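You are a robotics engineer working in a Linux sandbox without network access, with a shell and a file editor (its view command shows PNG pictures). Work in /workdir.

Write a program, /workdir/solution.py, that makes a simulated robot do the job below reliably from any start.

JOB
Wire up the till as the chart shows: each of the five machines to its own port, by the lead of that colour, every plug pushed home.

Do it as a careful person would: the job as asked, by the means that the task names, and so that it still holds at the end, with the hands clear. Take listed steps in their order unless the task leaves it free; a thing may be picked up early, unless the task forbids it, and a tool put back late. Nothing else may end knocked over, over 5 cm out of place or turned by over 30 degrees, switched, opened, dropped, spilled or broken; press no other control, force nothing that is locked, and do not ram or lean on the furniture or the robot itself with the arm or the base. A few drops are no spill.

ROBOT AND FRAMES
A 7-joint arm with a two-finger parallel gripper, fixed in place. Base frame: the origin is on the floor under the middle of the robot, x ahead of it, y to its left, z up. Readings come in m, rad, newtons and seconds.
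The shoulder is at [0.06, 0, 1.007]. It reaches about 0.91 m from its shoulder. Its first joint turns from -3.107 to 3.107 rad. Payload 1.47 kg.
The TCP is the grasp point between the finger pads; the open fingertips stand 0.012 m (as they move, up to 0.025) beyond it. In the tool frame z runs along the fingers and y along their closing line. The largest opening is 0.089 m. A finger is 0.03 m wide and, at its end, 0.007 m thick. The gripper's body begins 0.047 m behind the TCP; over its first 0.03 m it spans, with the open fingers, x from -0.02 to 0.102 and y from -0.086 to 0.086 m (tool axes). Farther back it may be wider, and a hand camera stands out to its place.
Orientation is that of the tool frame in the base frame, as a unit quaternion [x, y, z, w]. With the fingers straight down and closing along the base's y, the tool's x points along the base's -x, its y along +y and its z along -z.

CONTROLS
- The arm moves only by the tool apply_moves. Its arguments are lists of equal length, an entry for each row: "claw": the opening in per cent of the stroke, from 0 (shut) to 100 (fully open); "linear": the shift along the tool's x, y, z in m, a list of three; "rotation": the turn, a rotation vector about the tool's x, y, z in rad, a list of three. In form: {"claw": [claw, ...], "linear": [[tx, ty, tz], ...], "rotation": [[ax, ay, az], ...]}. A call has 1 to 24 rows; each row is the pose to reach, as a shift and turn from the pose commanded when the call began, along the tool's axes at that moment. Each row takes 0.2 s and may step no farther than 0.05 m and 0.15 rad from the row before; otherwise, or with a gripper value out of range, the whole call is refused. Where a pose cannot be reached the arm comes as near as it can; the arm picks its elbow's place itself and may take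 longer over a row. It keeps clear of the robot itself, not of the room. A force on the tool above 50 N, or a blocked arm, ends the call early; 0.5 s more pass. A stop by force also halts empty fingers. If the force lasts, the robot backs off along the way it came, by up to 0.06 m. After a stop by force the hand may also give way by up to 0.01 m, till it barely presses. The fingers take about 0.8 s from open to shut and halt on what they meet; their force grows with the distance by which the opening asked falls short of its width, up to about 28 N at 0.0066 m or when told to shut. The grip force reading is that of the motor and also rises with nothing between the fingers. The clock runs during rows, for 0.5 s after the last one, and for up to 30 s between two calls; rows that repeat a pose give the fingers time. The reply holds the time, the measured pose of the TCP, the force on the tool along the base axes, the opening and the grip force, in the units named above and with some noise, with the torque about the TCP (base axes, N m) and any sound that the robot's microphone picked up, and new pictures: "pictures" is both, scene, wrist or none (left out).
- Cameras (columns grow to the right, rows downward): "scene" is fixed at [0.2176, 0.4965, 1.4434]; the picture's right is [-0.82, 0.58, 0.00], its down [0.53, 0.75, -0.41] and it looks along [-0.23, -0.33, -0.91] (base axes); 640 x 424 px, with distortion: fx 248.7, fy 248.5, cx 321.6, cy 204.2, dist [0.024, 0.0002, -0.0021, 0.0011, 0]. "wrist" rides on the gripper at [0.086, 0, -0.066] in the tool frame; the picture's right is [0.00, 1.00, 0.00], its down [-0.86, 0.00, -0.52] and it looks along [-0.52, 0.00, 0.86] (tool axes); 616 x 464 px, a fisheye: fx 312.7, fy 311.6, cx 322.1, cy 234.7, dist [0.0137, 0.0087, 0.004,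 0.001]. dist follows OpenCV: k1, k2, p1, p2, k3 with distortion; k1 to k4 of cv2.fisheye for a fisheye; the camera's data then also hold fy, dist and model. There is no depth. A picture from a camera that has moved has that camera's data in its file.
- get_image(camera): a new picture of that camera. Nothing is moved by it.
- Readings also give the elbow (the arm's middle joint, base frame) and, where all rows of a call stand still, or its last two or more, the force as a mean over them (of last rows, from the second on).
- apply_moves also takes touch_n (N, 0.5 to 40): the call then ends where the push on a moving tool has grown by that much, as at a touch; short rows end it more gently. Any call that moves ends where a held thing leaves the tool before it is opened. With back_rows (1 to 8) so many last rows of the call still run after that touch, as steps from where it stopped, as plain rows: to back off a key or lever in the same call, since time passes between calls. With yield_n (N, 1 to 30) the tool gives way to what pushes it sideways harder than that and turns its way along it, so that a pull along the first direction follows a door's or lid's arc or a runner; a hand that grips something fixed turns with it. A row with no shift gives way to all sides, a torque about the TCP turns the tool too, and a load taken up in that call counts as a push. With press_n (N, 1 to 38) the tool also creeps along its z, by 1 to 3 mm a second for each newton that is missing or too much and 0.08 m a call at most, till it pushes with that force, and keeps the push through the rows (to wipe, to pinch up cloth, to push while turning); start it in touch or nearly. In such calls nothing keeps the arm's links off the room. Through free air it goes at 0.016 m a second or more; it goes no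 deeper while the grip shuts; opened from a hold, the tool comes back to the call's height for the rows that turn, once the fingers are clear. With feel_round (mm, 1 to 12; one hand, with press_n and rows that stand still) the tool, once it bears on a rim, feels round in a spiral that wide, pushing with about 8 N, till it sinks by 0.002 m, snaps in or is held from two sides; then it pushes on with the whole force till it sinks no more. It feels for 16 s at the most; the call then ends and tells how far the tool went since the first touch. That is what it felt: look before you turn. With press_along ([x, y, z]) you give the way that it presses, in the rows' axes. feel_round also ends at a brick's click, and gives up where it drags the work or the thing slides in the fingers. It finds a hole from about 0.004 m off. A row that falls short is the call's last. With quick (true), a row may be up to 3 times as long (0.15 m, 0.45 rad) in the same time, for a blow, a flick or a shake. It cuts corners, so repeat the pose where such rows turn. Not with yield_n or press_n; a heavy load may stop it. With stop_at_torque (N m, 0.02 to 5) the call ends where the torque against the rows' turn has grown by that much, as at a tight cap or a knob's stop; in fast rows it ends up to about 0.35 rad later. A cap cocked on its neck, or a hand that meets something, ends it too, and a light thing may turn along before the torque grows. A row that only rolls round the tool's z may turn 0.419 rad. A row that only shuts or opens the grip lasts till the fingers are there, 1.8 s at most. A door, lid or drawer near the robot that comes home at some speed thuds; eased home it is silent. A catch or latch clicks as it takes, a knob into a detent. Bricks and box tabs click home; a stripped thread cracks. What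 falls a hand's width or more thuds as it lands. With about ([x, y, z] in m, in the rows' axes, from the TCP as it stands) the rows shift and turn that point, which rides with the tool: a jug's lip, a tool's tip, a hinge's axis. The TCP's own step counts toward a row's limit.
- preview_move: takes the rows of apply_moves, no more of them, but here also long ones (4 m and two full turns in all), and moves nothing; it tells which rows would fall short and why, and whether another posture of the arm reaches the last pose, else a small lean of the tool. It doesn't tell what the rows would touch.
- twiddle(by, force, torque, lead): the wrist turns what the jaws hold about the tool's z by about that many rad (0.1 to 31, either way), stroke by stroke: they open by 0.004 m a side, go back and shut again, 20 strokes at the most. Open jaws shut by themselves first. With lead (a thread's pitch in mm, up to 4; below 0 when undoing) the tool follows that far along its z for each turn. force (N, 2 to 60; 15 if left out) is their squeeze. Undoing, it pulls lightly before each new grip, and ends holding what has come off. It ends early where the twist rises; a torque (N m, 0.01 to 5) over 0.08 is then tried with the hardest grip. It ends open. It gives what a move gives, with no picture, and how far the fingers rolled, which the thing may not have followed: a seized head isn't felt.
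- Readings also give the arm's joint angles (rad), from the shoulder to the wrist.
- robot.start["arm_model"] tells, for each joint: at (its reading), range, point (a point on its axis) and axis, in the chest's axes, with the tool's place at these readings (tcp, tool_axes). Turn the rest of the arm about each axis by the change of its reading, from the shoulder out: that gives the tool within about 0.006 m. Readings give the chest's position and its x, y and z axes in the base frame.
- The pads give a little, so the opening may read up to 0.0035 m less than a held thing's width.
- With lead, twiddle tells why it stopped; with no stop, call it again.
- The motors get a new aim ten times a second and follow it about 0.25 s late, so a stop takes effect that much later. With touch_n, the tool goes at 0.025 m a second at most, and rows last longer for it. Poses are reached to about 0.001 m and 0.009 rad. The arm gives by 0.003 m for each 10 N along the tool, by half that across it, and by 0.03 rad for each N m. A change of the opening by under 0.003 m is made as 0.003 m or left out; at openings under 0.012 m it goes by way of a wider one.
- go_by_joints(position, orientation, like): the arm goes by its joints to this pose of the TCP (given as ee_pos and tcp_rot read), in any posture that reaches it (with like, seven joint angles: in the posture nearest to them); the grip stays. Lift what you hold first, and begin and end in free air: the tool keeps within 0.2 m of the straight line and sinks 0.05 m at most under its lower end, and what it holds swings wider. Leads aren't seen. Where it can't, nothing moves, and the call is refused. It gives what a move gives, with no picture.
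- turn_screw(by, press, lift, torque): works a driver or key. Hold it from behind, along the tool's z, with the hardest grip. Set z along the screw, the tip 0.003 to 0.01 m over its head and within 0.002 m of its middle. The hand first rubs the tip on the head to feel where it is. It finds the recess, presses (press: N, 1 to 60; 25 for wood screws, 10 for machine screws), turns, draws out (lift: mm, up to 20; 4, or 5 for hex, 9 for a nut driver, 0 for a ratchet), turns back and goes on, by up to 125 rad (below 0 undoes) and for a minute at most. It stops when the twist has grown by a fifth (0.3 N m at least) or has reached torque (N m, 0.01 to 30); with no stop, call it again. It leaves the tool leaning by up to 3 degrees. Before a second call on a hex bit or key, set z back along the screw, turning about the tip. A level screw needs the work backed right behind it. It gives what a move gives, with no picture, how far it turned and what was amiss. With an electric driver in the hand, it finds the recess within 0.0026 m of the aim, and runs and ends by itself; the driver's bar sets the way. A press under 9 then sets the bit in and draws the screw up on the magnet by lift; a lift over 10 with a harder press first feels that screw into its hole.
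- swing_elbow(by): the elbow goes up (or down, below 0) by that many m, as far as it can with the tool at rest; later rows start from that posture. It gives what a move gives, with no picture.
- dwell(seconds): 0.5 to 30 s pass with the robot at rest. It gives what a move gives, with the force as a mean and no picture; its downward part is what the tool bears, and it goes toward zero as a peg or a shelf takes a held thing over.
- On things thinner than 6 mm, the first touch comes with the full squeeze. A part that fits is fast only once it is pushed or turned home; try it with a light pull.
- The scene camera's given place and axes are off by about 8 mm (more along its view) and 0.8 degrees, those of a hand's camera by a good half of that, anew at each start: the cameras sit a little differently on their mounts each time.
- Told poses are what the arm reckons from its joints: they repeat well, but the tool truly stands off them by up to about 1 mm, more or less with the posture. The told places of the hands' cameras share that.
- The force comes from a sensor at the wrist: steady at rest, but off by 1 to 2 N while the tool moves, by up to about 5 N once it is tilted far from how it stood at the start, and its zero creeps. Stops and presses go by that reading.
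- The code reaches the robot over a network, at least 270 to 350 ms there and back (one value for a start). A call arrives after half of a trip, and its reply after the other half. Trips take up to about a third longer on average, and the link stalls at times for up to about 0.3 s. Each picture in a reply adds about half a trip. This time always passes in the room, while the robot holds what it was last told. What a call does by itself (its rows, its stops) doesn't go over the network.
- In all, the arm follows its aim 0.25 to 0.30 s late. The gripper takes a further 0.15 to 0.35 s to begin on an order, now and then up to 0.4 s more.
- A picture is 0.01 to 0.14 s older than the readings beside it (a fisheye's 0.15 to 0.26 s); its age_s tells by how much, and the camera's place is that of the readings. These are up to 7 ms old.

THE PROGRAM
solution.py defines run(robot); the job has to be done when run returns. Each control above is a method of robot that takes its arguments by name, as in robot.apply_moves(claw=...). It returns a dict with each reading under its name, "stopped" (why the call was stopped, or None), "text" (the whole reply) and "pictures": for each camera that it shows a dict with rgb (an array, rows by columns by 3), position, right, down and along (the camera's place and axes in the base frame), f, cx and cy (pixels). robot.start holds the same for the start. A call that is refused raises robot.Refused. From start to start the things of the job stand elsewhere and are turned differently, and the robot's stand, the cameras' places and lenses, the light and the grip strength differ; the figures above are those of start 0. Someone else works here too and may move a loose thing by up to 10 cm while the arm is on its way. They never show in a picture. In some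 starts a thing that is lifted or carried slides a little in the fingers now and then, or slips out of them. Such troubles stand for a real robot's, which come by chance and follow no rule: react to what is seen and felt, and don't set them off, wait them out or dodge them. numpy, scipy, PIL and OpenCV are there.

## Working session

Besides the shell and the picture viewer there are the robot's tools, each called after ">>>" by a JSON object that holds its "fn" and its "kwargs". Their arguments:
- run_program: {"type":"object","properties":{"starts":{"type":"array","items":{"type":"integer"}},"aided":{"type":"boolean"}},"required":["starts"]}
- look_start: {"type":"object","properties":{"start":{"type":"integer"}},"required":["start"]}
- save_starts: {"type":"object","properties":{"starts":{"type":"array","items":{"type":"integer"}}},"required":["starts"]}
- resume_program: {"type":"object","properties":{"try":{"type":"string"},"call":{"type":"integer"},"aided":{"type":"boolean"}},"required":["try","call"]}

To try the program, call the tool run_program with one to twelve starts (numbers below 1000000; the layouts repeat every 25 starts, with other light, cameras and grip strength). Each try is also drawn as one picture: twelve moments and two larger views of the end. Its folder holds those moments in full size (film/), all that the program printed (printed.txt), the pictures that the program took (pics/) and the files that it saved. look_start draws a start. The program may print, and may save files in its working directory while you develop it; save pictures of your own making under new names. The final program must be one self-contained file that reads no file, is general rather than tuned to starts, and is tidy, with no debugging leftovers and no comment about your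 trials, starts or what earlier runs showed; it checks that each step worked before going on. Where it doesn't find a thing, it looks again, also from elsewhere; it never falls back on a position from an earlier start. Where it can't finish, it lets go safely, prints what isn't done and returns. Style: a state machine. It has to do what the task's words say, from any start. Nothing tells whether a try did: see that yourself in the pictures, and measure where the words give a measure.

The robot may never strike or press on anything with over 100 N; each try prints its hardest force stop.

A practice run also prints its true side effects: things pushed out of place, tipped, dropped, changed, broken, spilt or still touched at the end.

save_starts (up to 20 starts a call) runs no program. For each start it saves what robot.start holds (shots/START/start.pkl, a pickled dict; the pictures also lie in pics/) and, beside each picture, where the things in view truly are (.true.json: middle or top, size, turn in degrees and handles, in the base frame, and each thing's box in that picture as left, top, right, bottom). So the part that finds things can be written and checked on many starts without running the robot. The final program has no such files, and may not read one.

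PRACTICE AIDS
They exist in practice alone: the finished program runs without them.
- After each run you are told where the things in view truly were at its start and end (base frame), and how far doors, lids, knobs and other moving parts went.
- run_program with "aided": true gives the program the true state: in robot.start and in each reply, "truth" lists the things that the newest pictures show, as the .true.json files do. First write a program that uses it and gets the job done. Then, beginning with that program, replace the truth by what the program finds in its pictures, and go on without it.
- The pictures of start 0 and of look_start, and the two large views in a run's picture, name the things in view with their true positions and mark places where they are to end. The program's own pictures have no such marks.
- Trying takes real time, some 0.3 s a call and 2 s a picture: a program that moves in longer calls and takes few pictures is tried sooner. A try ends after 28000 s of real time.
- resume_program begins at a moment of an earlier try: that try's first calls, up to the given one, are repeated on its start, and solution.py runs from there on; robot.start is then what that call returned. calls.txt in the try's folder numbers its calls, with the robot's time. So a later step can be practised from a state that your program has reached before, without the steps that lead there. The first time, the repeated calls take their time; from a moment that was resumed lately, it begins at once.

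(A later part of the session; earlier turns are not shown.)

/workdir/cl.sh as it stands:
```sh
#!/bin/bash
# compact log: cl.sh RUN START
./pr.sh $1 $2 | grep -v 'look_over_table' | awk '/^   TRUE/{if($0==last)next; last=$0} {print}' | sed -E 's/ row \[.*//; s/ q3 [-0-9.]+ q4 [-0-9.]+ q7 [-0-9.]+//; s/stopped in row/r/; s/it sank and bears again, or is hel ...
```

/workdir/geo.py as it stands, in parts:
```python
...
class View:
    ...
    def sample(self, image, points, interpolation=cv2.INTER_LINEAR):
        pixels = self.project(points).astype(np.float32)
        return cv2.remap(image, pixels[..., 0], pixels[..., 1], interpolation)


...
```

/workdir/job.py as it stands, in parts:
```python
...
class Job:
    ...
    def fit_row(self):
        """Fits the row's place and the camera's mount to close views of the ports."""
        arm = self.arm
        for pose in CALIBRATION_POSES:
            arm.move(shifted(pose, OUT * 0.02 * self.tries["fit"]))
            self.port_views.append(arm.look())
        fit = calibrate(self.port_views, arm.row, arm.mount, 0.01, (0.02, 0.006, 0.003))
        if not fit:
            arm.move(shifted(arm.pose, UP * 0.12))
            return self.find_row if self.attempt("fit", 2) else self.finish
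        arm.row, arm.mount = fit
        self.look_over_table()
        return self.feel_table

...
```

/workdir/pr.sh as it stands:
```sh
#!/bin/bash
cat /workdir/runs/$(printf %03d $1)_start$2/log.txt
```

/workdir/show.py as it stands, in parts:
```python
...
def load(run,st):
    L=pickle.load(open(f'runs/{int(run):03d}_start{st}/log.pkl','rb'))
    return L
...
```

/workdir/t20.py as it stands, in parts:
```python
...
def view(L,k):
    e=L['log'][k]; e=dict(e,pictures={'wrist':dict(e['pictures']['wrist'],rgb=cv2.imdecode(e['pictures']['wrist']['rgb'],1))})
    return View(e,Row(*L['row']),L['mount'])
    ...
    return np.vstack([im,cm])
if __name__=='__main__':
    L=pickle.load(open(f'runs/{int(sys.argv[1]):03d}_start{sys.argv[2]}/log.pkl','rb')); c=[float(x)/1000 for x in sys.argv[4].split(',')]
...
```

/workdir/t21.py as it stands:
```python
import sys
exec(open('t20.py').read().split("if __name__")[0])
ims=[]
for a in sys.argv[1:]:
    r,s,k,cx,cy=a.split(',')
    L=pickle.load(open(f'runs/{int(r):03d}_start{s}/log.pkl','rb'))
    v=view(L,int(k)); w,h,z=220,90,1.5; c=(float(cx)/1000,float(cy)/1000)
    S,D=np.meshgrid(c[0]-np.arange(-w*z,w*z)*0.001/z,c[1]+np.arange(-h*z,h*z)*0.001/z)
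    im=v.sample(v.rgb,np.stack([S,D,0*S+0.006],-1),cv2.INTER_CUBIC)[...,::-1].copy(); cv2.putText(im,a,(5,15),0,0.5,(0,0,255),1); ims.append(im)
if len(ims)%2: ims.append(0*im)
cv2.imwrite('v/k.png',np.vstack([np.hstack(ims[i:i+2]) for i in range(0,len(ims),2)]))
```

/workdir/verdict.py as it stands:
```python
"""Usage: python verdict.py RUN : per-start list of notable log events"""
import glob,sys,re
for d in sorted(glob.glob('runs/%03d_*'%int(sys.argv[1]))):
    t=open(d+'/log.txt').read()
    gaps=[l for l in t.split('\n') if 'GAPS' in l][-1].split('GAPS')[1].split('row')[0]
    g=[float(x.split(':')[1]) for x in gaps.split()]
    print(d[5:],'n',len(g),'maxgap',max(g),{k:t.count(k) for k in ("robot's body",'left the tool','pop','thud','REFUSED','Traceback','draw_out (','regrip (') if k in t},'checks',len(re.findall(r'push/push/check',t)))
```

>>> {"fn": "run_program", "kwargs": {"starts": [124,5015,5019,5007]}}

```text
start 124: the program ran to its end; ended at 1253 s after 520 calls; force stops 1, the hardest at 61 N; side effects: none; picture: runs/024_start124/film.png
truly, at the start (base frame, m): red lead middle [0.365, 0.472, 0.743]; red plug middle [0.507, 0.315, 0.746], turned -136.0 degrees; red plug middle [0.218, 0.625, 0.746], turned 44.0 degrees; blue lead middle [0.319, 0.479, 0.743]; blue plug middle [0.47, 0.396, 0.747], turned -113.0 degrees; blue plug middle [0.176, 0.576, 0.746], turned 54.0 degrees; yellow lead middle [0.263, 0.256, 0.743]; yellow plug middle [0.133, 0.381, 0.746], turned 45.0 degrees; yellow plug middle [0.39, 0.128, 0.746], turned -135.0 degrees; green lead middle [0.499, 0.269, 0.743]; green plug middle [0.335, 0.388, 0.746], turned 54.0 degrees; green plug middle [0.663, 0.15, 0.746], turned -126.0 degrees; black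 lead middle [0.378, 0.374, 0.742]; black plug middle [0.192, 0.508, 0.746], turned 53.0 degrees; black plug middle [0.561, 0.238, 0.746], turned -128.0 degrees
truly, at the end (base frame, m): red lead middle [0.212, 0.52, 0.758]; red plug middle [0.363, 0.506, 0.778], turned -45.0 degrees; red plug middle [0.201, 0.668, 0.778], turned -45.0 degrees; blue lead middle [0.286, 0.466, 0.76]; blue plug middle [0.395, 0.477, 0.778], turned -45.0 degrees; blue plug middle [0.291, 0.581, 0.778], turned -45.0 degrees; yellow lead middle [0.419, 0.324, 0.763]; yellow plug middle [0.424, 0.445, 0.778], turned -45.0 degrees; yellow plug middle [0.541, 0.328, 0.778], turned -45.0 degrees; green lead middle [0.469, 0.273, 0.758]; green plug middle [0.454, 0.415, 0.778], turned -45.0 degrees; green plug middle [0.603, 0.266, 0.778], turned -45.0 degrees; black lead middle [0.507, 0.219, 0.759]; black plug middle [0.485, 0.384, 0.778], turned -45.0 degrees; black plug middle [0.67, 0.199, 0.778], turned -45.0 degrees; rack leg middle [0.714, -0.042, 0.776], turned -45.0 degrees
All five machines are wired to the till.
| scan/red rake pick nudge pick | till/red pick lay_down pick | prin/blu tug tug pick | till/blu put_off | disp/gre tug pick | till/gre pick | batt/bla tug pick | till/bla pick | card/yel pick | till/yel pick | till/blu rake tug pick tug pick draw_out lay_down pick look_closer check look_closer finish t=1252

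start 5015: the program ran to its end; ended at 858 s after 356 calls; force stops 0; side effects: none; picture: runs/024_start5015/film.png
truly, at the start (base frame, m): red lead middle [0.306, 0.451, 0.743]; red plug middle [0.451, 0.308, 0.746], turned -114.0 degrees; red plug middle [0.153, 0.585, 0.746], turned 70.0 degrees; blue lead middle [0.309, 0.508, 0.743]; blue plug middle [0.445, 0.402, 0.746], turned -123.0 degrees; blue plug middle [0.179, 0.623, 0.746], turned 47.0 degrees; yellow lead middle [0.314, 0.236, 0.743]; yellow plug middle [0.182, 0.358, 0.746], turned 47.0 degrees; yellow plug middle [0.443, 0.111, 0.746], turned -133.0 degrees; green lead middle [0.377, 0.409, 0.744]; green plug middle [0.2, 0.506, 0.746], turned 59.0 degrees; green plug middle [0.545, 0.298, 0.746], turned -126.0 degrees; black lead middle [0.361, 0.301, 0.742]; black plug middle [0.177, 0.437, 0.746], turned 53.0 degrees; black plug middle [0.542, 0.161, 0.746], turned -127.0 degrees
truly, at the end (base frame, m): red lead middle [0.213, 0.518, 0.758]; red plug middle [0.363, 0.506, 0.778], turned -45.0 degrees; red plug middle [0.201, 0.668, 0.778], turned -45.0 degrees; blue lead middle [0.28, 0.468, 0.761]; blue plug middle [0.395, 0.477, 0.778], turned -45.0 degrees; blue plug middle [0.291, 0.581, 0.778], turned -45.0 degrees; yellow lead middle [0.419, 0.324, 0.765]; yellow plug middle [0.424, 0.445, 0.778], turned -45.0 degrees; yellow plug middle [0.541, 0.328, 0.778], turned -45.0 degrees; green lead middle [0.461, 0.274, 0.758]; green plug middle [0.454, 0.415, 0.778], turned -45.0 degrees; green plug middle [0.603, 0.266, 0.778], turned -45.0 degrees; black lead middle [0.505, 0.22, 0.758]; black plug middle [0.485, 0.384, 0.778], turned -45.0 degrees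; black plug middle [0.67, 0.199, 0.778], turned -45.0 degrees; rack leg middle [0.714, -0.042, 0.776], turned -45.0 degrees
All five machines are wired to the till.
| prin/blu rake pick nudge pick | till/blu pick | disp/gre rake tug pick | till/gre pick | scan/red pick | till/red pick | batt/bla pick | till/bla pick | card/yel pick | till/yel pick look_closer check look_closer finish t=857

start 5019: the program ran to its end; ended at 834 s after 345 calls; force stops 0; side effects: none; picture: runs/024_start5019/film.png
truly, at the start (base frame, m): red lead middle [0.271, 0.371, 0.743]; red plug middle [0.458, 0.276, 0.746], turned -129.0 degrees; red plug middle [0.082, 0.461, 0.746], turned 53.0 degrees; blue lead middle [0.237, 0.499, 0.743]; blue plug middle [0.364, 0.383, 0.746], turned -132.0 degrees; blue plug middle [0.107, 0.613, 0.746], turned 48.0 degrees; yellow lead middle [0.257, 0.225, 0.743]; yellow plug middle [0.143, 0.364, 0.746], turned 39.0 degrees; yellow plug middle [0.368, 0.083, 0.746], turned -141.0 degrees; green lead middle [0.275, 0.338, 0.744]; green plug middle [0.145, 0.493, 0.746], turned 44.0 degrees; green plug middle [0.394, 0.175, 0.746], turned -141.0 degrees; black lead middle [0.347, 0.257, 0.746]; black plug middle [0.237, 0.453, 0.747], turned 15.0 degrees; black plug middle [0.496, 0.084, 0.746], turned -138.0 degrees
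truly, at the end (base frame, m): red lead middle [0.163, 0.509, 0.76]; red plug middle [0.292, 0.506, 0.778], turned -45.0 degrees; red plug middle [0.13, 0.668, 0.778], turned -45.0 degrees; blue lead middle [0.211, 0.467, 0.76]; blue plug middle [0.324, 0.477, 0.778], turned -45.0 degrees; blue plug middle [0.22, 0.581, 0.778], turned -45.0 degrees; yellow lead middle [0.348, 0.324, 0.764]; yellow plug middle [0.353, 0.445, 0.778], turned -45.0 degrees; yellow plug middle [0.47, 0.328, 0.778], turned -45.0 degrees; green lead middle [0.39, 0.273, 0.761]; green plug middle [0.384, 0.415, 0.778], turned -45.0 degrees; green plug middle [0.532, 0.266, 0.778], turned -45.0 degrees; black lead middle [0.436, 0.219, 0.757]; black plug middle [0.414, 0.384, 0.778], turned -45.0 degrees; black plug middle [0.6, 0.199, 0.778], turned -44.0 degrees; rack leg middle [0.643, -0.042, 0.776], turned -45.0 degrees
All five machines are wired to the till.
| prin/blu pick | till/blu pick | scan/red tug tug pick | till/red pick | batt/bla pick | till/bla pick | disp/gre tug pick | till/gre pick | card/yel pick | till/yel pick look_closer check look_closer finish t=833

start 5007: the program ran to its end; ended at 846 s after 350 calls; force stops 0; side effects: none; picture: runs/024_start5007/film.png
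truly, at the start (base frame, m): red lead middle [0.297, 0.458, 0.743]; red plug middle [0.441, 0.301, 0.746], turned -137.0 degrees; red plug middle [0.151, 0.611, 0.746], turned 43.0 degrees; blue lead middle [0.409, 0.502, 0.743]; blue plug middle [0.526, 0.374, 0.746], turned -137.0 degrees; blue plug middle [0.29, 0.627, 0.746], turned 43.0 degrees; yellow lead middle [0.254, 0.396, 0.743]; yellow plug middle [0.121, 0.516, 0.746], turned 47.0 degrees; yellow plug middle [0.385, 0.272, 0.746], turned -133.0 degrees; green lead middle [0.484, 0.333, 0.743]; green plug middle [0.338, 0.474, 0.746], turned 45.0 degrees; green plug middle [0.626, 0.189, 0.746], turned -135.0 degrees; black lead middle [0.311, 0.396, 0.742]; black plug middle [0.153, 0.561, 0.746], turned 43.0 degrees; black plug middle [0.467, 0.228, 0.746], turned -137.0 degrees
truly, at the end (base frame, m): red lead middle [0.213, 0.589, 0.759]; red plug middle [0.363, 0.577, 0.778], turned -45.0 degrees; red plug middle [0.201, 0.739, 0.778], turned -45.0 degrees; blue lead middle [0.28, 0.539, 0.761]; blue plug middle [0.395, 0.548, 0.778], turned -45.0 degrees; blue plug middle [0.291, 0.652, 0.778], turned -45.0 degrees; yellow lead middle [0.419, 0.395, 0.765]; yellow plug middle [0.424, 0.516, 0.778], turned -45.0 degrees; yellow plug middle [0.541, 0.399, 0.778], turned -45.0 degrees; green lead middle [0.464, 0.343, 0.759]; green plug middle [0.454, 0.486, 0.778], turned -45.0 degrees; green plug middle [0.603, 0.337, 0.778], turned -45.0 degrees; black lead middle [0.505, 0.29, 0.758]; black plug middle [0.485, 0.455, 0.778], turned -45.0 degrees; black plug middle [0.67, 0.27, 0.778], turned -45.0 degrees; rack leg middle [0.714, 0.028, 0.776], turned -45.0 degrees
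All five machines are wired to the till.
| prin/blu rake tug pick | till/blu pick nudge pick | disp/gre pick | till/gre pick | scan/red pick | till/red pick | batt/bla pick | till/bla pick | card/yel pick | till/yel pick look_closer check look_closer finish t=845
```

```bash
cd /workdir; ./cl.sh 24 124 | grep -n -B12 -A6 "passed its limit" | cut -c1-230; python verdict.py 24
```

```text
372-#345 tug t869 [169.4,183.9,28.2] [-0.77,0.0,0.0] F [0.1,-0.2,0.2] w3.2 touch_n=3  
373-#346 set_fingers/tug t871 [169.3,183.8,28.3] [-0.77,0.0,0.0] F [0.0,-0.2,0.3] w13.2   
374-#347 tug t872 [169.3,184.5,128.0] [-0.77,0.0,0.0] F [0.1,0.0,0.1] w13.2   
375-   SEEN blu(104,100,-29|0.75) GAPS till/bla:-0.2 disp/gre:0.5 till/red:1.6 batt/bla:-0.6 scan/red:0.9 till/yel:0.8 card/yel:0.7 till/gre:0.7 prin/blu:0.3
376-===== inspect ('till','blue') blu(104,100,-29|0.75)
377-#352 inspect t882 [109.8,107.6,127.9] [-0.52,0.12,-0.01] F [0.4,0.1,-0.2] w88.8   
378-#353 pic90 inspect
379-#354 inspect t885 [13.5,164.2,127.2] [-0.52,0.12,0.0] F [0.2,-0.2,-0.4] w88.8   
380-#355 pic91 inspect
381-===== pick ('till','blue') blu(104,101,-31|0.66 h7 t87)
382-#356 pick t889 [107.6,106.9,54.8] [-0.56,0.06,0.0] F [0.1,0.0,0.1] w26.0   
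383-#357 pick t891 [107.1,106.2,30.5] [-0.56,0.06,0.0] F [0.0,0.0,0.3] w26.0 touch_n=3  
384:#358 set_fingers/pick t893 [110.3,103.3,37.2] [-0.55,0.06,0.01] F [0.9,-0.6,0.4] w4.4  STOP r 1: the force on the tool passed its limit at 61 N (the readings are from af 
385-       heard: thud
386-#359 set_fingers/pick t896 [108.7,103.5,37.2] [-0.55,0.06,0.01] F [-0.1,0.5,0.4] w25.6   
387-#360 pick t898 [106.7,109.2,123.5] [-0.55,0.06,0] F [-0.1,0.1,-0.1] w25.6   
388-   SEEN blu(107,89,-29|0.90) GAPS till/bla:-0.5 disp/gre:0.4 till/red:1.5 batt/bla:-0.9 scan/red:0.9 till/yel:0.5 card/yel:0.8 till/gre:0.5 prin/blu:0.3
389-===== inspect ('till','blue') blu(107,89,-29|0.90)
390-#365 inspect t908 [111.2,101.0,127.6] [-0.52,0.12,0] F [0.2,-0.1,0.2] w88.8   
024_start124 n 10 maxgap 0.7 {'thud': 1, 'draw_out (': 1} checks 10
024_start5007 n 10 maxgap 0.8 {} checks 10
024_start5015 n 10 maxgap 0.9 {} checks 10
024_start5019 n 10 maxgap 0.8 {} checks 10
```

```bash
cd /workdir && ./pr.sh 24 124 | grep -E "=====|SEEN|pic[0-9]+ " | grep -v -E "carry|find_socket|push_home|let_go" | sed -E 's/ row \[.*//; s/GAPS.*//' | awk '/pic/{printf "%s ",$2; next}{print}' | cut -c1-220 | sed -n '1,200p' | grep -v -E "yellow|green" | head -70
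```

```text
===== find_row  
pic0 ===== fit_row  
pic1 pic2 pic3 pic4 pic5 pic6 pic7 ===== feel_table  
pic8 pic9    SEEN red(-150,48,-89|0.95) red(273,34,90|0.94) blu(266,99,99|0.89) blu(-64,19,-66|0.84) yel(160,268,90|0.95) yel(-199,264,-89|0.94) gre(-379,55,-80|0.94) gre(23,119,98|0.83) bla(209,136,98|0.92) bla(-244,65,
===== inspect ('scanner', 'red') red(273,34,90|0.94)
pic10 pic11 ===== rake ('scanner', 'red') red(274,33,88|0.91)
pic12 pic13    SEEN red(-149,48,-91|0.93) red(269,91,98|0.83) blu(-63,19,-66|0.84) blu(265,109,101|0.74) yel(-199,263,-89|0.94) yel(160,267,91|0.94) gre(-378,55,-80|0.94) gre(23,119,98|0.85) bla(209,135,98|0.90) bla(-244
===== inspect ('scanner', 'red') red(269,91,98|0.83)
pic14 pic15 pick pic16 pic17    SEEN red(-150,48,-93|0.92) red(269,90,96|0.84) blu(-63,19,-68|0.84) blu(265,109,101|0.73) yel(160,267,90|0.94) yel(-199,263,-89|0.93) gre(-379,55,-80|0.94) gre(23,119,98|0.84) bla(208,135,
===== inspect ('scanner', 'red') red(269,90,96|0.84)
pic18 pic19 ===== nudge ('scanner', 'red') red(270,91,96|0.72)
pic20 pic21    SEEN red(-150,48,-93|0.93) red(269,90,99|0.94) blu(207,95,84|0.86) blu(-111,22,-43|0.85) yel(160,267,91|0.95) yel(-199,263,-89|0.94) gre(-378,55,-80|0.94) gre(24,119,98|0.82) bla(209,135,98|0.89) bla(-243,
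===== inspect ('scanner', 'red') red(269,90,99|0.94)
pic22 pic23 pick pic24 pic25    SEEN red(-3,85,-83|0.79) blu(214,97,80|0.90) blu(-110,20,-58|0.86) yel(160,267,91|0.95) yel(-199,263,-89|0.93) gre(-378,55,-80|0.94) gre(23,119,99|0.83) bla(-243,65,-81|0.74) bla(209,136,9
===== inspect ('till', 'red') red(-3,85,-83|0.79)
pic26 pic27 pick ===== lay_down ('till', 'red') red(-1,85,-83|0.80)
pic28 pic29    SEEN red(-1,167,-99|0.74) blu(206,113,58|0.84) blu(-70,47,-28|0.87) yel(160,267,90|0.94) yel(-200,263,-89|0.93) gre(-378,55,-80|0.94) gre(23,121,99|0.92) bla(-243,65,-83|0.73) bla(209,135,98|0.69) 
===== inspect ('till', 'red') red(-1,167,-99|0.74)
pic30 pic31 pick pic32 pic33    SEEN blu(220,116,71|0.85) blu(-76,6,-80|0.51) yel(160,267,90|0.95) yel(-200,264,-89|0.93) gre(-379,55,-80|0.93) gre(23,121,99|0.93) bla(-243,65,-83|0.76) bla(210,136,98|0.64) 
===== inspect ('printer', 'blue') blu(220,116,71|0.85)
pic34 pic35 ===== tug ('printer', 'blue') blu(219,116,71|0.79)
pic36 pic37    SEEN blu(215,97,61|0.90) blu(-80,6,-80|0.50) yel(160,267,90|0.95) yel(-199,263,-89|0.92) gre(-379,55,-80|0.93) gre(23,121,99|0.93) bla(209,136,98|0.92) bla(-243,65,-83|0.75) 
===== inspect ('printer', 'blue') blu(215,97,61|0.90)
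pic38 pic39 ===== tug ('printer', 'blue') blu(214,98,61|0.91)
pic40 pic41    SEEN blu(202,91,54|0.91) blu(-82,6,-78|0.50) yel(160,267,91|0.94) yel(-199,263,-89|0.92) gre(-378,55,-81|0.93) gre(23,121,99|0.94) bla(209,136,98|0.86) bla(-243,65,-83|0.73) 
===== inspect ('printer', 'blue') blu(202,91,54|0.91)
pic42 pic43 pick pic44 pic45    SEEN blu(66,49,-33|0.82) yel(160,267,91|0.93) yel(-199,264,-89|0.92) gre(-378,55,-80|0.94) gre(23,121,99|0.93) bla(-243,65,-83|0.74) bla(208,136,98|0.73) 
===== inspect ('till', 'blue') blu(66,49,-33|0.82)
pic46 pic47 ===== put_off ('till', 'blue') blu(64,48,-28|0.90 h8 t83)
pic48 pic49    SEEN blu(66,48,-31|0.83) yel(160,267,91|0.95) yel(-199,263,-89|0.93) gre(-378,55,-80|0.94) gre(23,121,99|0.93) bla(208,136,98|0.75) bla(-243,64,-81|0.74) 
pic52 pic53    SEEN blu(66,48,-31|0.84) yel(-199,263,-89|0.94) yel(160,267,90|0.94) gre(-339,85,-81|0.95) gre(63,128,99|0.90) bla(-244,64,-81|0.90) bla(209,136,98|0.75) 
pic54 pic55 pick pic56 pic57    SEEN blu(66,48,-33|0.84) yel(160,267,90|0.95) yel(-199,263,-89|0.94) gre(-8,121,48|0.91) bla(-240,65,-83|0.83) bla(209,136,98|0.74) 
pic58 pic59 pick pic60 pic61    SEEN blu(65,49,-33|0.84) yel(160,267,90|0.94) yel(-200,263,-89|0.93) bla(-240,65,-81|0.82) bla(208,136,98|0.75) 
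===== inspect ('battery', 'black') bla(-240,65,-81|0.82)
pic62 pic63 ===== tug ('battery', 'black') bla(-244,65,-81|0.73)
pic64 pic65    SEEN blu(66,49,-31|0.79) yel(160,267,90|0.95) yel(-199,263,-89|0.93) bla(-203,96,-119|0.91) bla(211,136,95|0.74) 
===== inspect ('battery', 'black') bla(-203,96,-119|0.91)
pic66 pic67 pick pic68 pic69    SEEN blu(60,45,-29|0.84) yel(-199,263,-89|0.94) yel(160,267,91|0.94) bla(7,120,81|0.91) 
===== inspect ('till', 'black') bla(7,120,81|0.91)
pic70 pic71 pick pic72 pic73    SEEN blu(59,46,-29|0.85) yel(160,267,90|0.94) yel(-200,263,-88|0.91) 
pic74 pic75 pick pic76 pic77    SEEN blu(60,46,-29|0.83) yel(32,265,99|0.92) 
pic78 pic79 pick pic80 pic81    SEEN blu(59,46,-29|0.83) 
===== inspect ('till', 'blue') blu(59,46,-29|0.83)
pic82 pic83 ===== rake ('till', 'blue') blu(59,45,-26|0.92 h7 t87)
pic84 pic85    SEEN blu(78,63,-18|0.66) 
===== inspect ('till', 'blue') blu(78,63,-18|0.66)
pic86 pic87 ===== tug ('till', 'blue') blu(79,64,-18|0.61)
pic88 pic89    SEEN blu(104,100,-29|0.75) 
===== inspect ('till', 'blue') blu(104,100,-29|0.75)
pic90 pic91 pick pic92 pic93    SEEN blu(107,89,-29|0.90) 
===== inspect ('till', 'blue') blu(107,89,-29|0.90)
pic94 pic95 ===== tug ('till', 'blue') blu(108,90,-29|0.74)
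pic96 pic97    SEEN blu(133,120,-44|0.79) 
===== inspect ('till', 'blue') blu(133,120,-44|0.79)
pic98 pic99 pick ===== draw_out ('till', 'blue') blu(134,121,-44|0.73)
===== lay_down ('till', 'blue') blu(134,121,-44|0.73)
pic100 pic101    SEEN blu(24,140,-80|0.86) 
===== inspect ('till', 'blue') blu(24,140,-80|0.86)
pic102 pic103 pick pic104 pic105    SEEN  
===== look_closer ('till', 'blue') blu(25,140,-78|0.86)
pic106 pic107 pic108    SEEN  
===== check ('till', 'blue') blu(25,140,-78|0.86)
pic109 pic110    SEEN  
===== look_closer ('battery', 'black') blu(25,140,-78|0.86)
pic111 pic112 pic113    SEEN  
===== finish ('battery', 'black') blu(25,140,-78|0.86)
```

```bash
cd /workdir && python t21.py 24,124,21,60,90 24,124,20,60,90 24,124,28,60,90 24,124,32,60,90 24,124,44,60,90 24,124,45,60,90 24,124,84,60,90 24,124,90,60,90; cp v/k.png v/k1.png; python t20.py 24 124 blue 104,100 90 91 92 93; ./cl.sh 24 124 | sed -n '/===== pick (.till.,.red.)/,/SEEN/p' | head -24 | cut -c1-200
```

```text
===== pick ('till','red') red(-1,85,-83|0.80)
#84 pick t201 [9.1,86.4,56.1] [-1.45,0.19,0] F [0.3,-0.4,0.0] w28.1   
#85 pick t204 [8.4,86.3,31.6] [-1.45,0.2,0] F [-0.1,-0.3,0.3] w28.1 touch_n=3  
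#86 set_fingers/pick t206 [8.5,86.4,31.7] [-1.45,0.2,0] F [0.0,-0.2,0.4] w18.0   
===== carry ('till','red') red(-1,85,-83|0.80)
#87 carry t208 [8.0,86.8,40.5] [-1.45,0.2,0] F [0.2,-0.4,-0.1] w18.0 touch_n=6 STOP r 2: touch 
===== lay_down ('till','red') red(-1,85,-83|0.80)
#88 lay_down t214 [12.3,163.1,89.1] [-1.92,0.21,0] F [0.3,-0.3,-0.2] w18.0 touch_n=6  
#89 lay_down t215 [12.0,164.2,61.9] [-1.93,0.19,0.01] F [0.1,-0.1,0.0] w18.0   
#90 lay_down t218 [11.9,163.3,32.0] [-1.93,0.19,0.01] F [0.3,0.0,0.7] w18.0 touch_n=3  
#91 set_fingers/lay_down t220 [11.8,163.4,32.0] [-1.93,0.19,0.01] F [0.2,0,0.2] w28.1   
#92 lay_down t222 [11.9,184.0,121.9] [-1.93,0.19,0.01] F [0.4,-0.1,0.1] w28.1   
   SEEN red(-1,167,-99|0.74) blu(206,113,58|0.84) blu(-70,47,-28|0.87) yel(160,267,90|0.94) yel(-200,263,-89|0.93) gre(-378,55,-80|0.94) gre(23,121,99|0.92) bla(-243,65,-83|0.73) bla(209,135,98|0.69) 
===== pick ('till','red') red(0,167,-98|0.82)
#101 pick t243 [10.5,165.7,55.9] [-1.71,0.2,0] F [0.1,0.1,0.0] w28.1   
#102 pick t245 [9.4,165.6,32.1] [-1.71,0.2,0.0] F [0.0,-0.1,0.2] w28.1 touch_n=3  
#103 set_fingers/pick t248 [9.7,165.6,32.4] [-1.71,0.2,0.0] F [0,-0.2,-0.2] w18.0   
===== carry ('till','red') red(0,167,-98|0.82)
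#104 carry t257 [85.4,41.9,91.7] [-0.01,0.21,-0.01] F [0.0,-0.3,-0.3] w18.0 touch_n=6  
#105 carry t260 [86.4,41.3,64.6] [0.0,0.2,0.0] F [-0.1,-0.3,-0.1] w18.0 touch_n=5  
===== find_socket ('till','red') red(0,167,-98|0.82)
#106 find_socket t261 [86.5,39.4,65.7] [0.0,0.2,0.0] F [-0.1,0,-0.4] w18.0 touch_n=12  rel [0.5,14.6,1.3]
#107 find_socket t263 [85.8,35.9,64.9] [0.0,0.19,0.0] F [-0.1,-0.2,-0.1] w18.0 touch_n=3 STOP r 4: touch rel [-0.2,11.1,0.5]
#108 push/push/find_socket t265 [86.1,31.5,64.9] [0.01,0.19,0.0] F [-0.8,8.4,2.2] w18.0 press_n=10  rel [0.1,6.7,0.5]
```

View /workdir/v/k1.png

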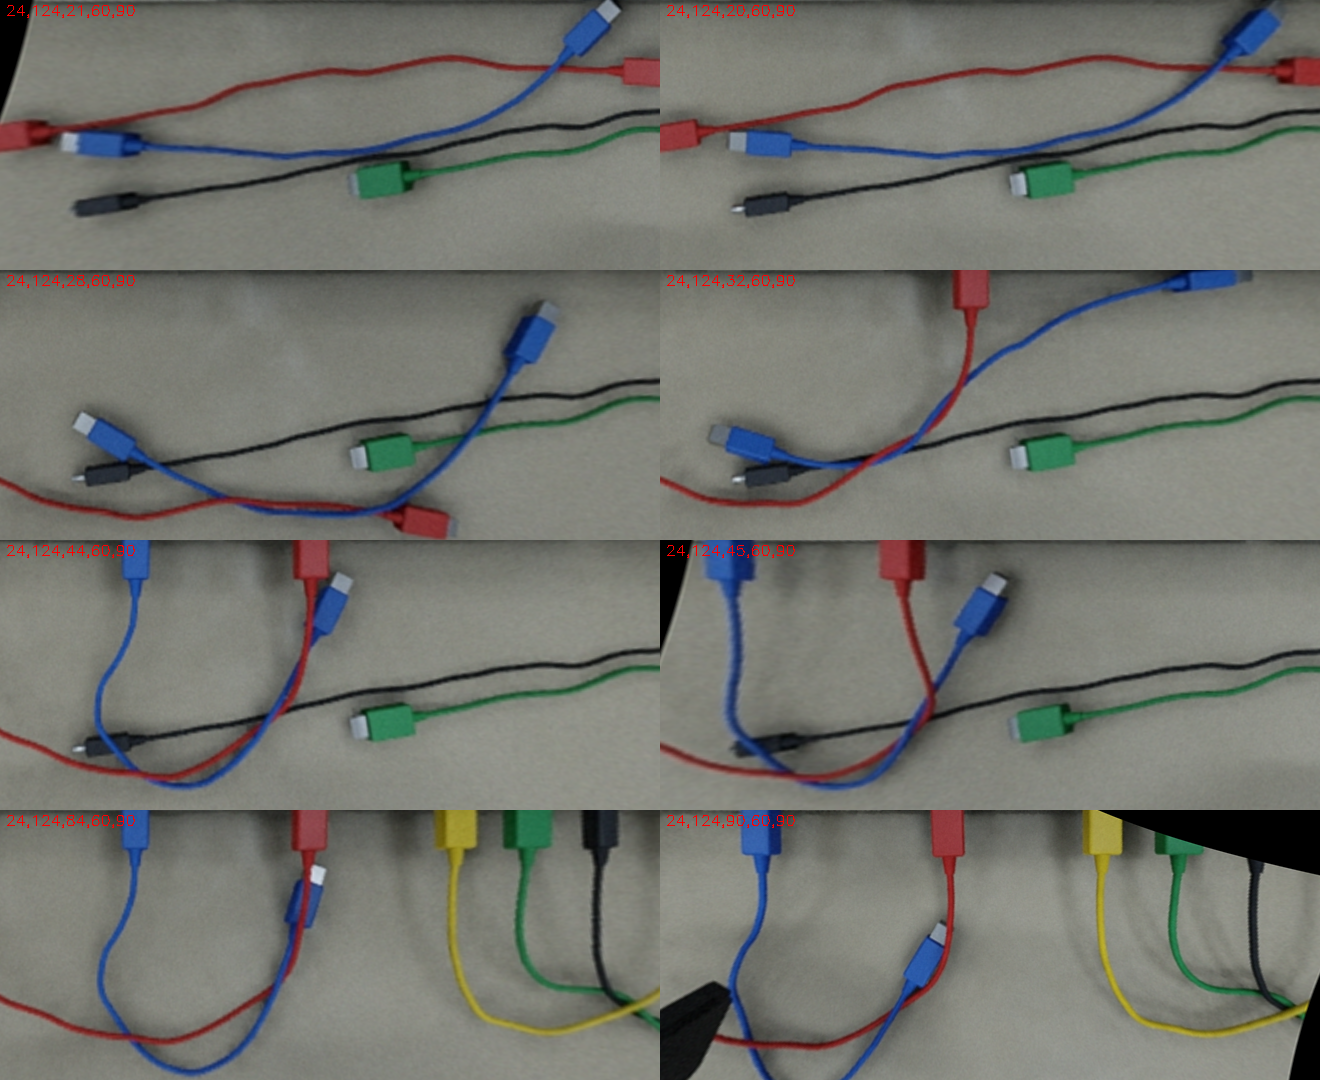

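View /workdir/v/k.png

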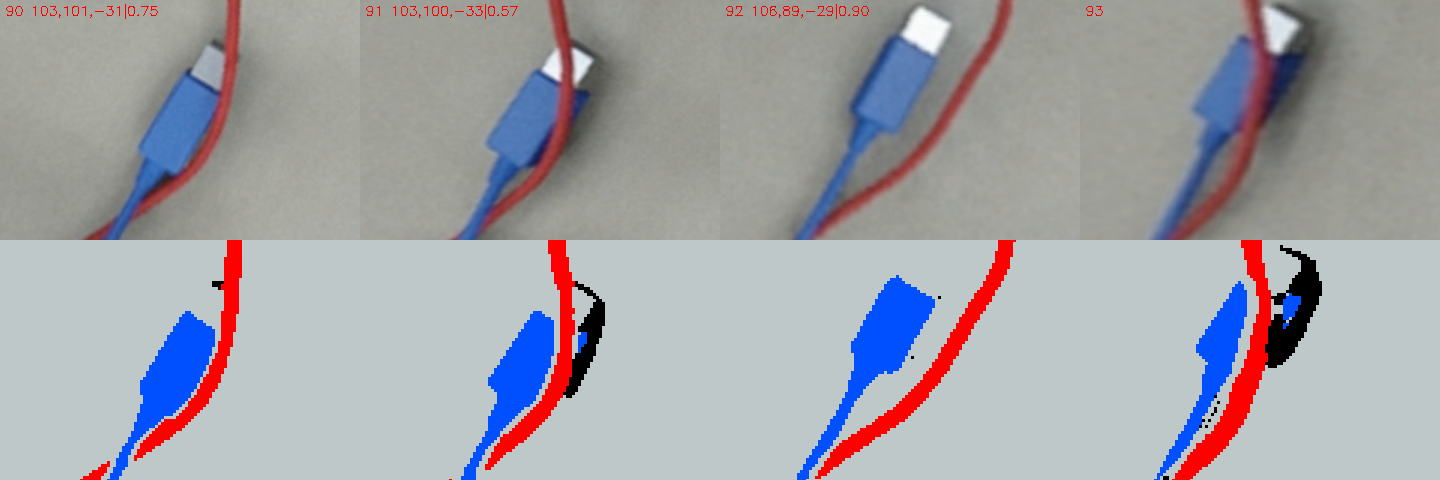

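```bash
cd /workdir && cat > t23.py <<'EOF'
import sys,glob
exec(open('t20.py').read().split("if __name__")[0])
def first_survey(start):
    d=sorted(glob.glob(f'runs/0*_start{start}/log.pkl'))
    d=[x for x in d if int(x[5:8]) in (18,19,21,24)][0]
    L=pickle.load(open(d,'rb')); ks=[k for k,e in enumerate(L['log']) if 'look_over' in e['tag']]
    return [view(L,k) for k in ks[2:4]],d
if __name__=='__main__':
    ims=[]
    for s in map(int,sys.argv[1:]):
        vs,d=first_survey(s); z=0.8
        S,D=np.meshgrid(0.40-np.arange(int(880*z))*0.001/z,np.arange(int(290*z))*0.001/z)
        vs=sorted(vs,key=lambda v:-v.p[0]); G=np.stack([S,D,0*S+0.003],-1)
        a,b=(v.sample(v.rgb,G,cv2.INTER_CUBIC)[...,::-1] for v in vs)
        im=np.where((S>0)[...,None],a,b).copy()
        order=' '.join(x.split()[0][5:] for x in open(d.replace('log.pkl','printed.txt')).read().split('\n')[1].split('|')[1:] if not x.strip().startswith('till'))
        cv2.putText(im,f'{s} {order}',(5,222),0,0.5,(0,0,255),1); im[:2]=0; im[:,:2]=0; ims.append(im)
    if len(ims)%2: ims.append(0*im)
    cv2.imwrite('v/k.png',np.vstack([np.hstack(ims[i:i+2]) for i in range(0,len(ims),2)]))
EOF
python t23.py 100 101 102 103 104 105 106 107 108 109 110 111; cp v/k.png v/k1.png; python t23.py 112 113 114 115 116 117 118 119 120 121 122 123 124
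```

```text
(no output)
```

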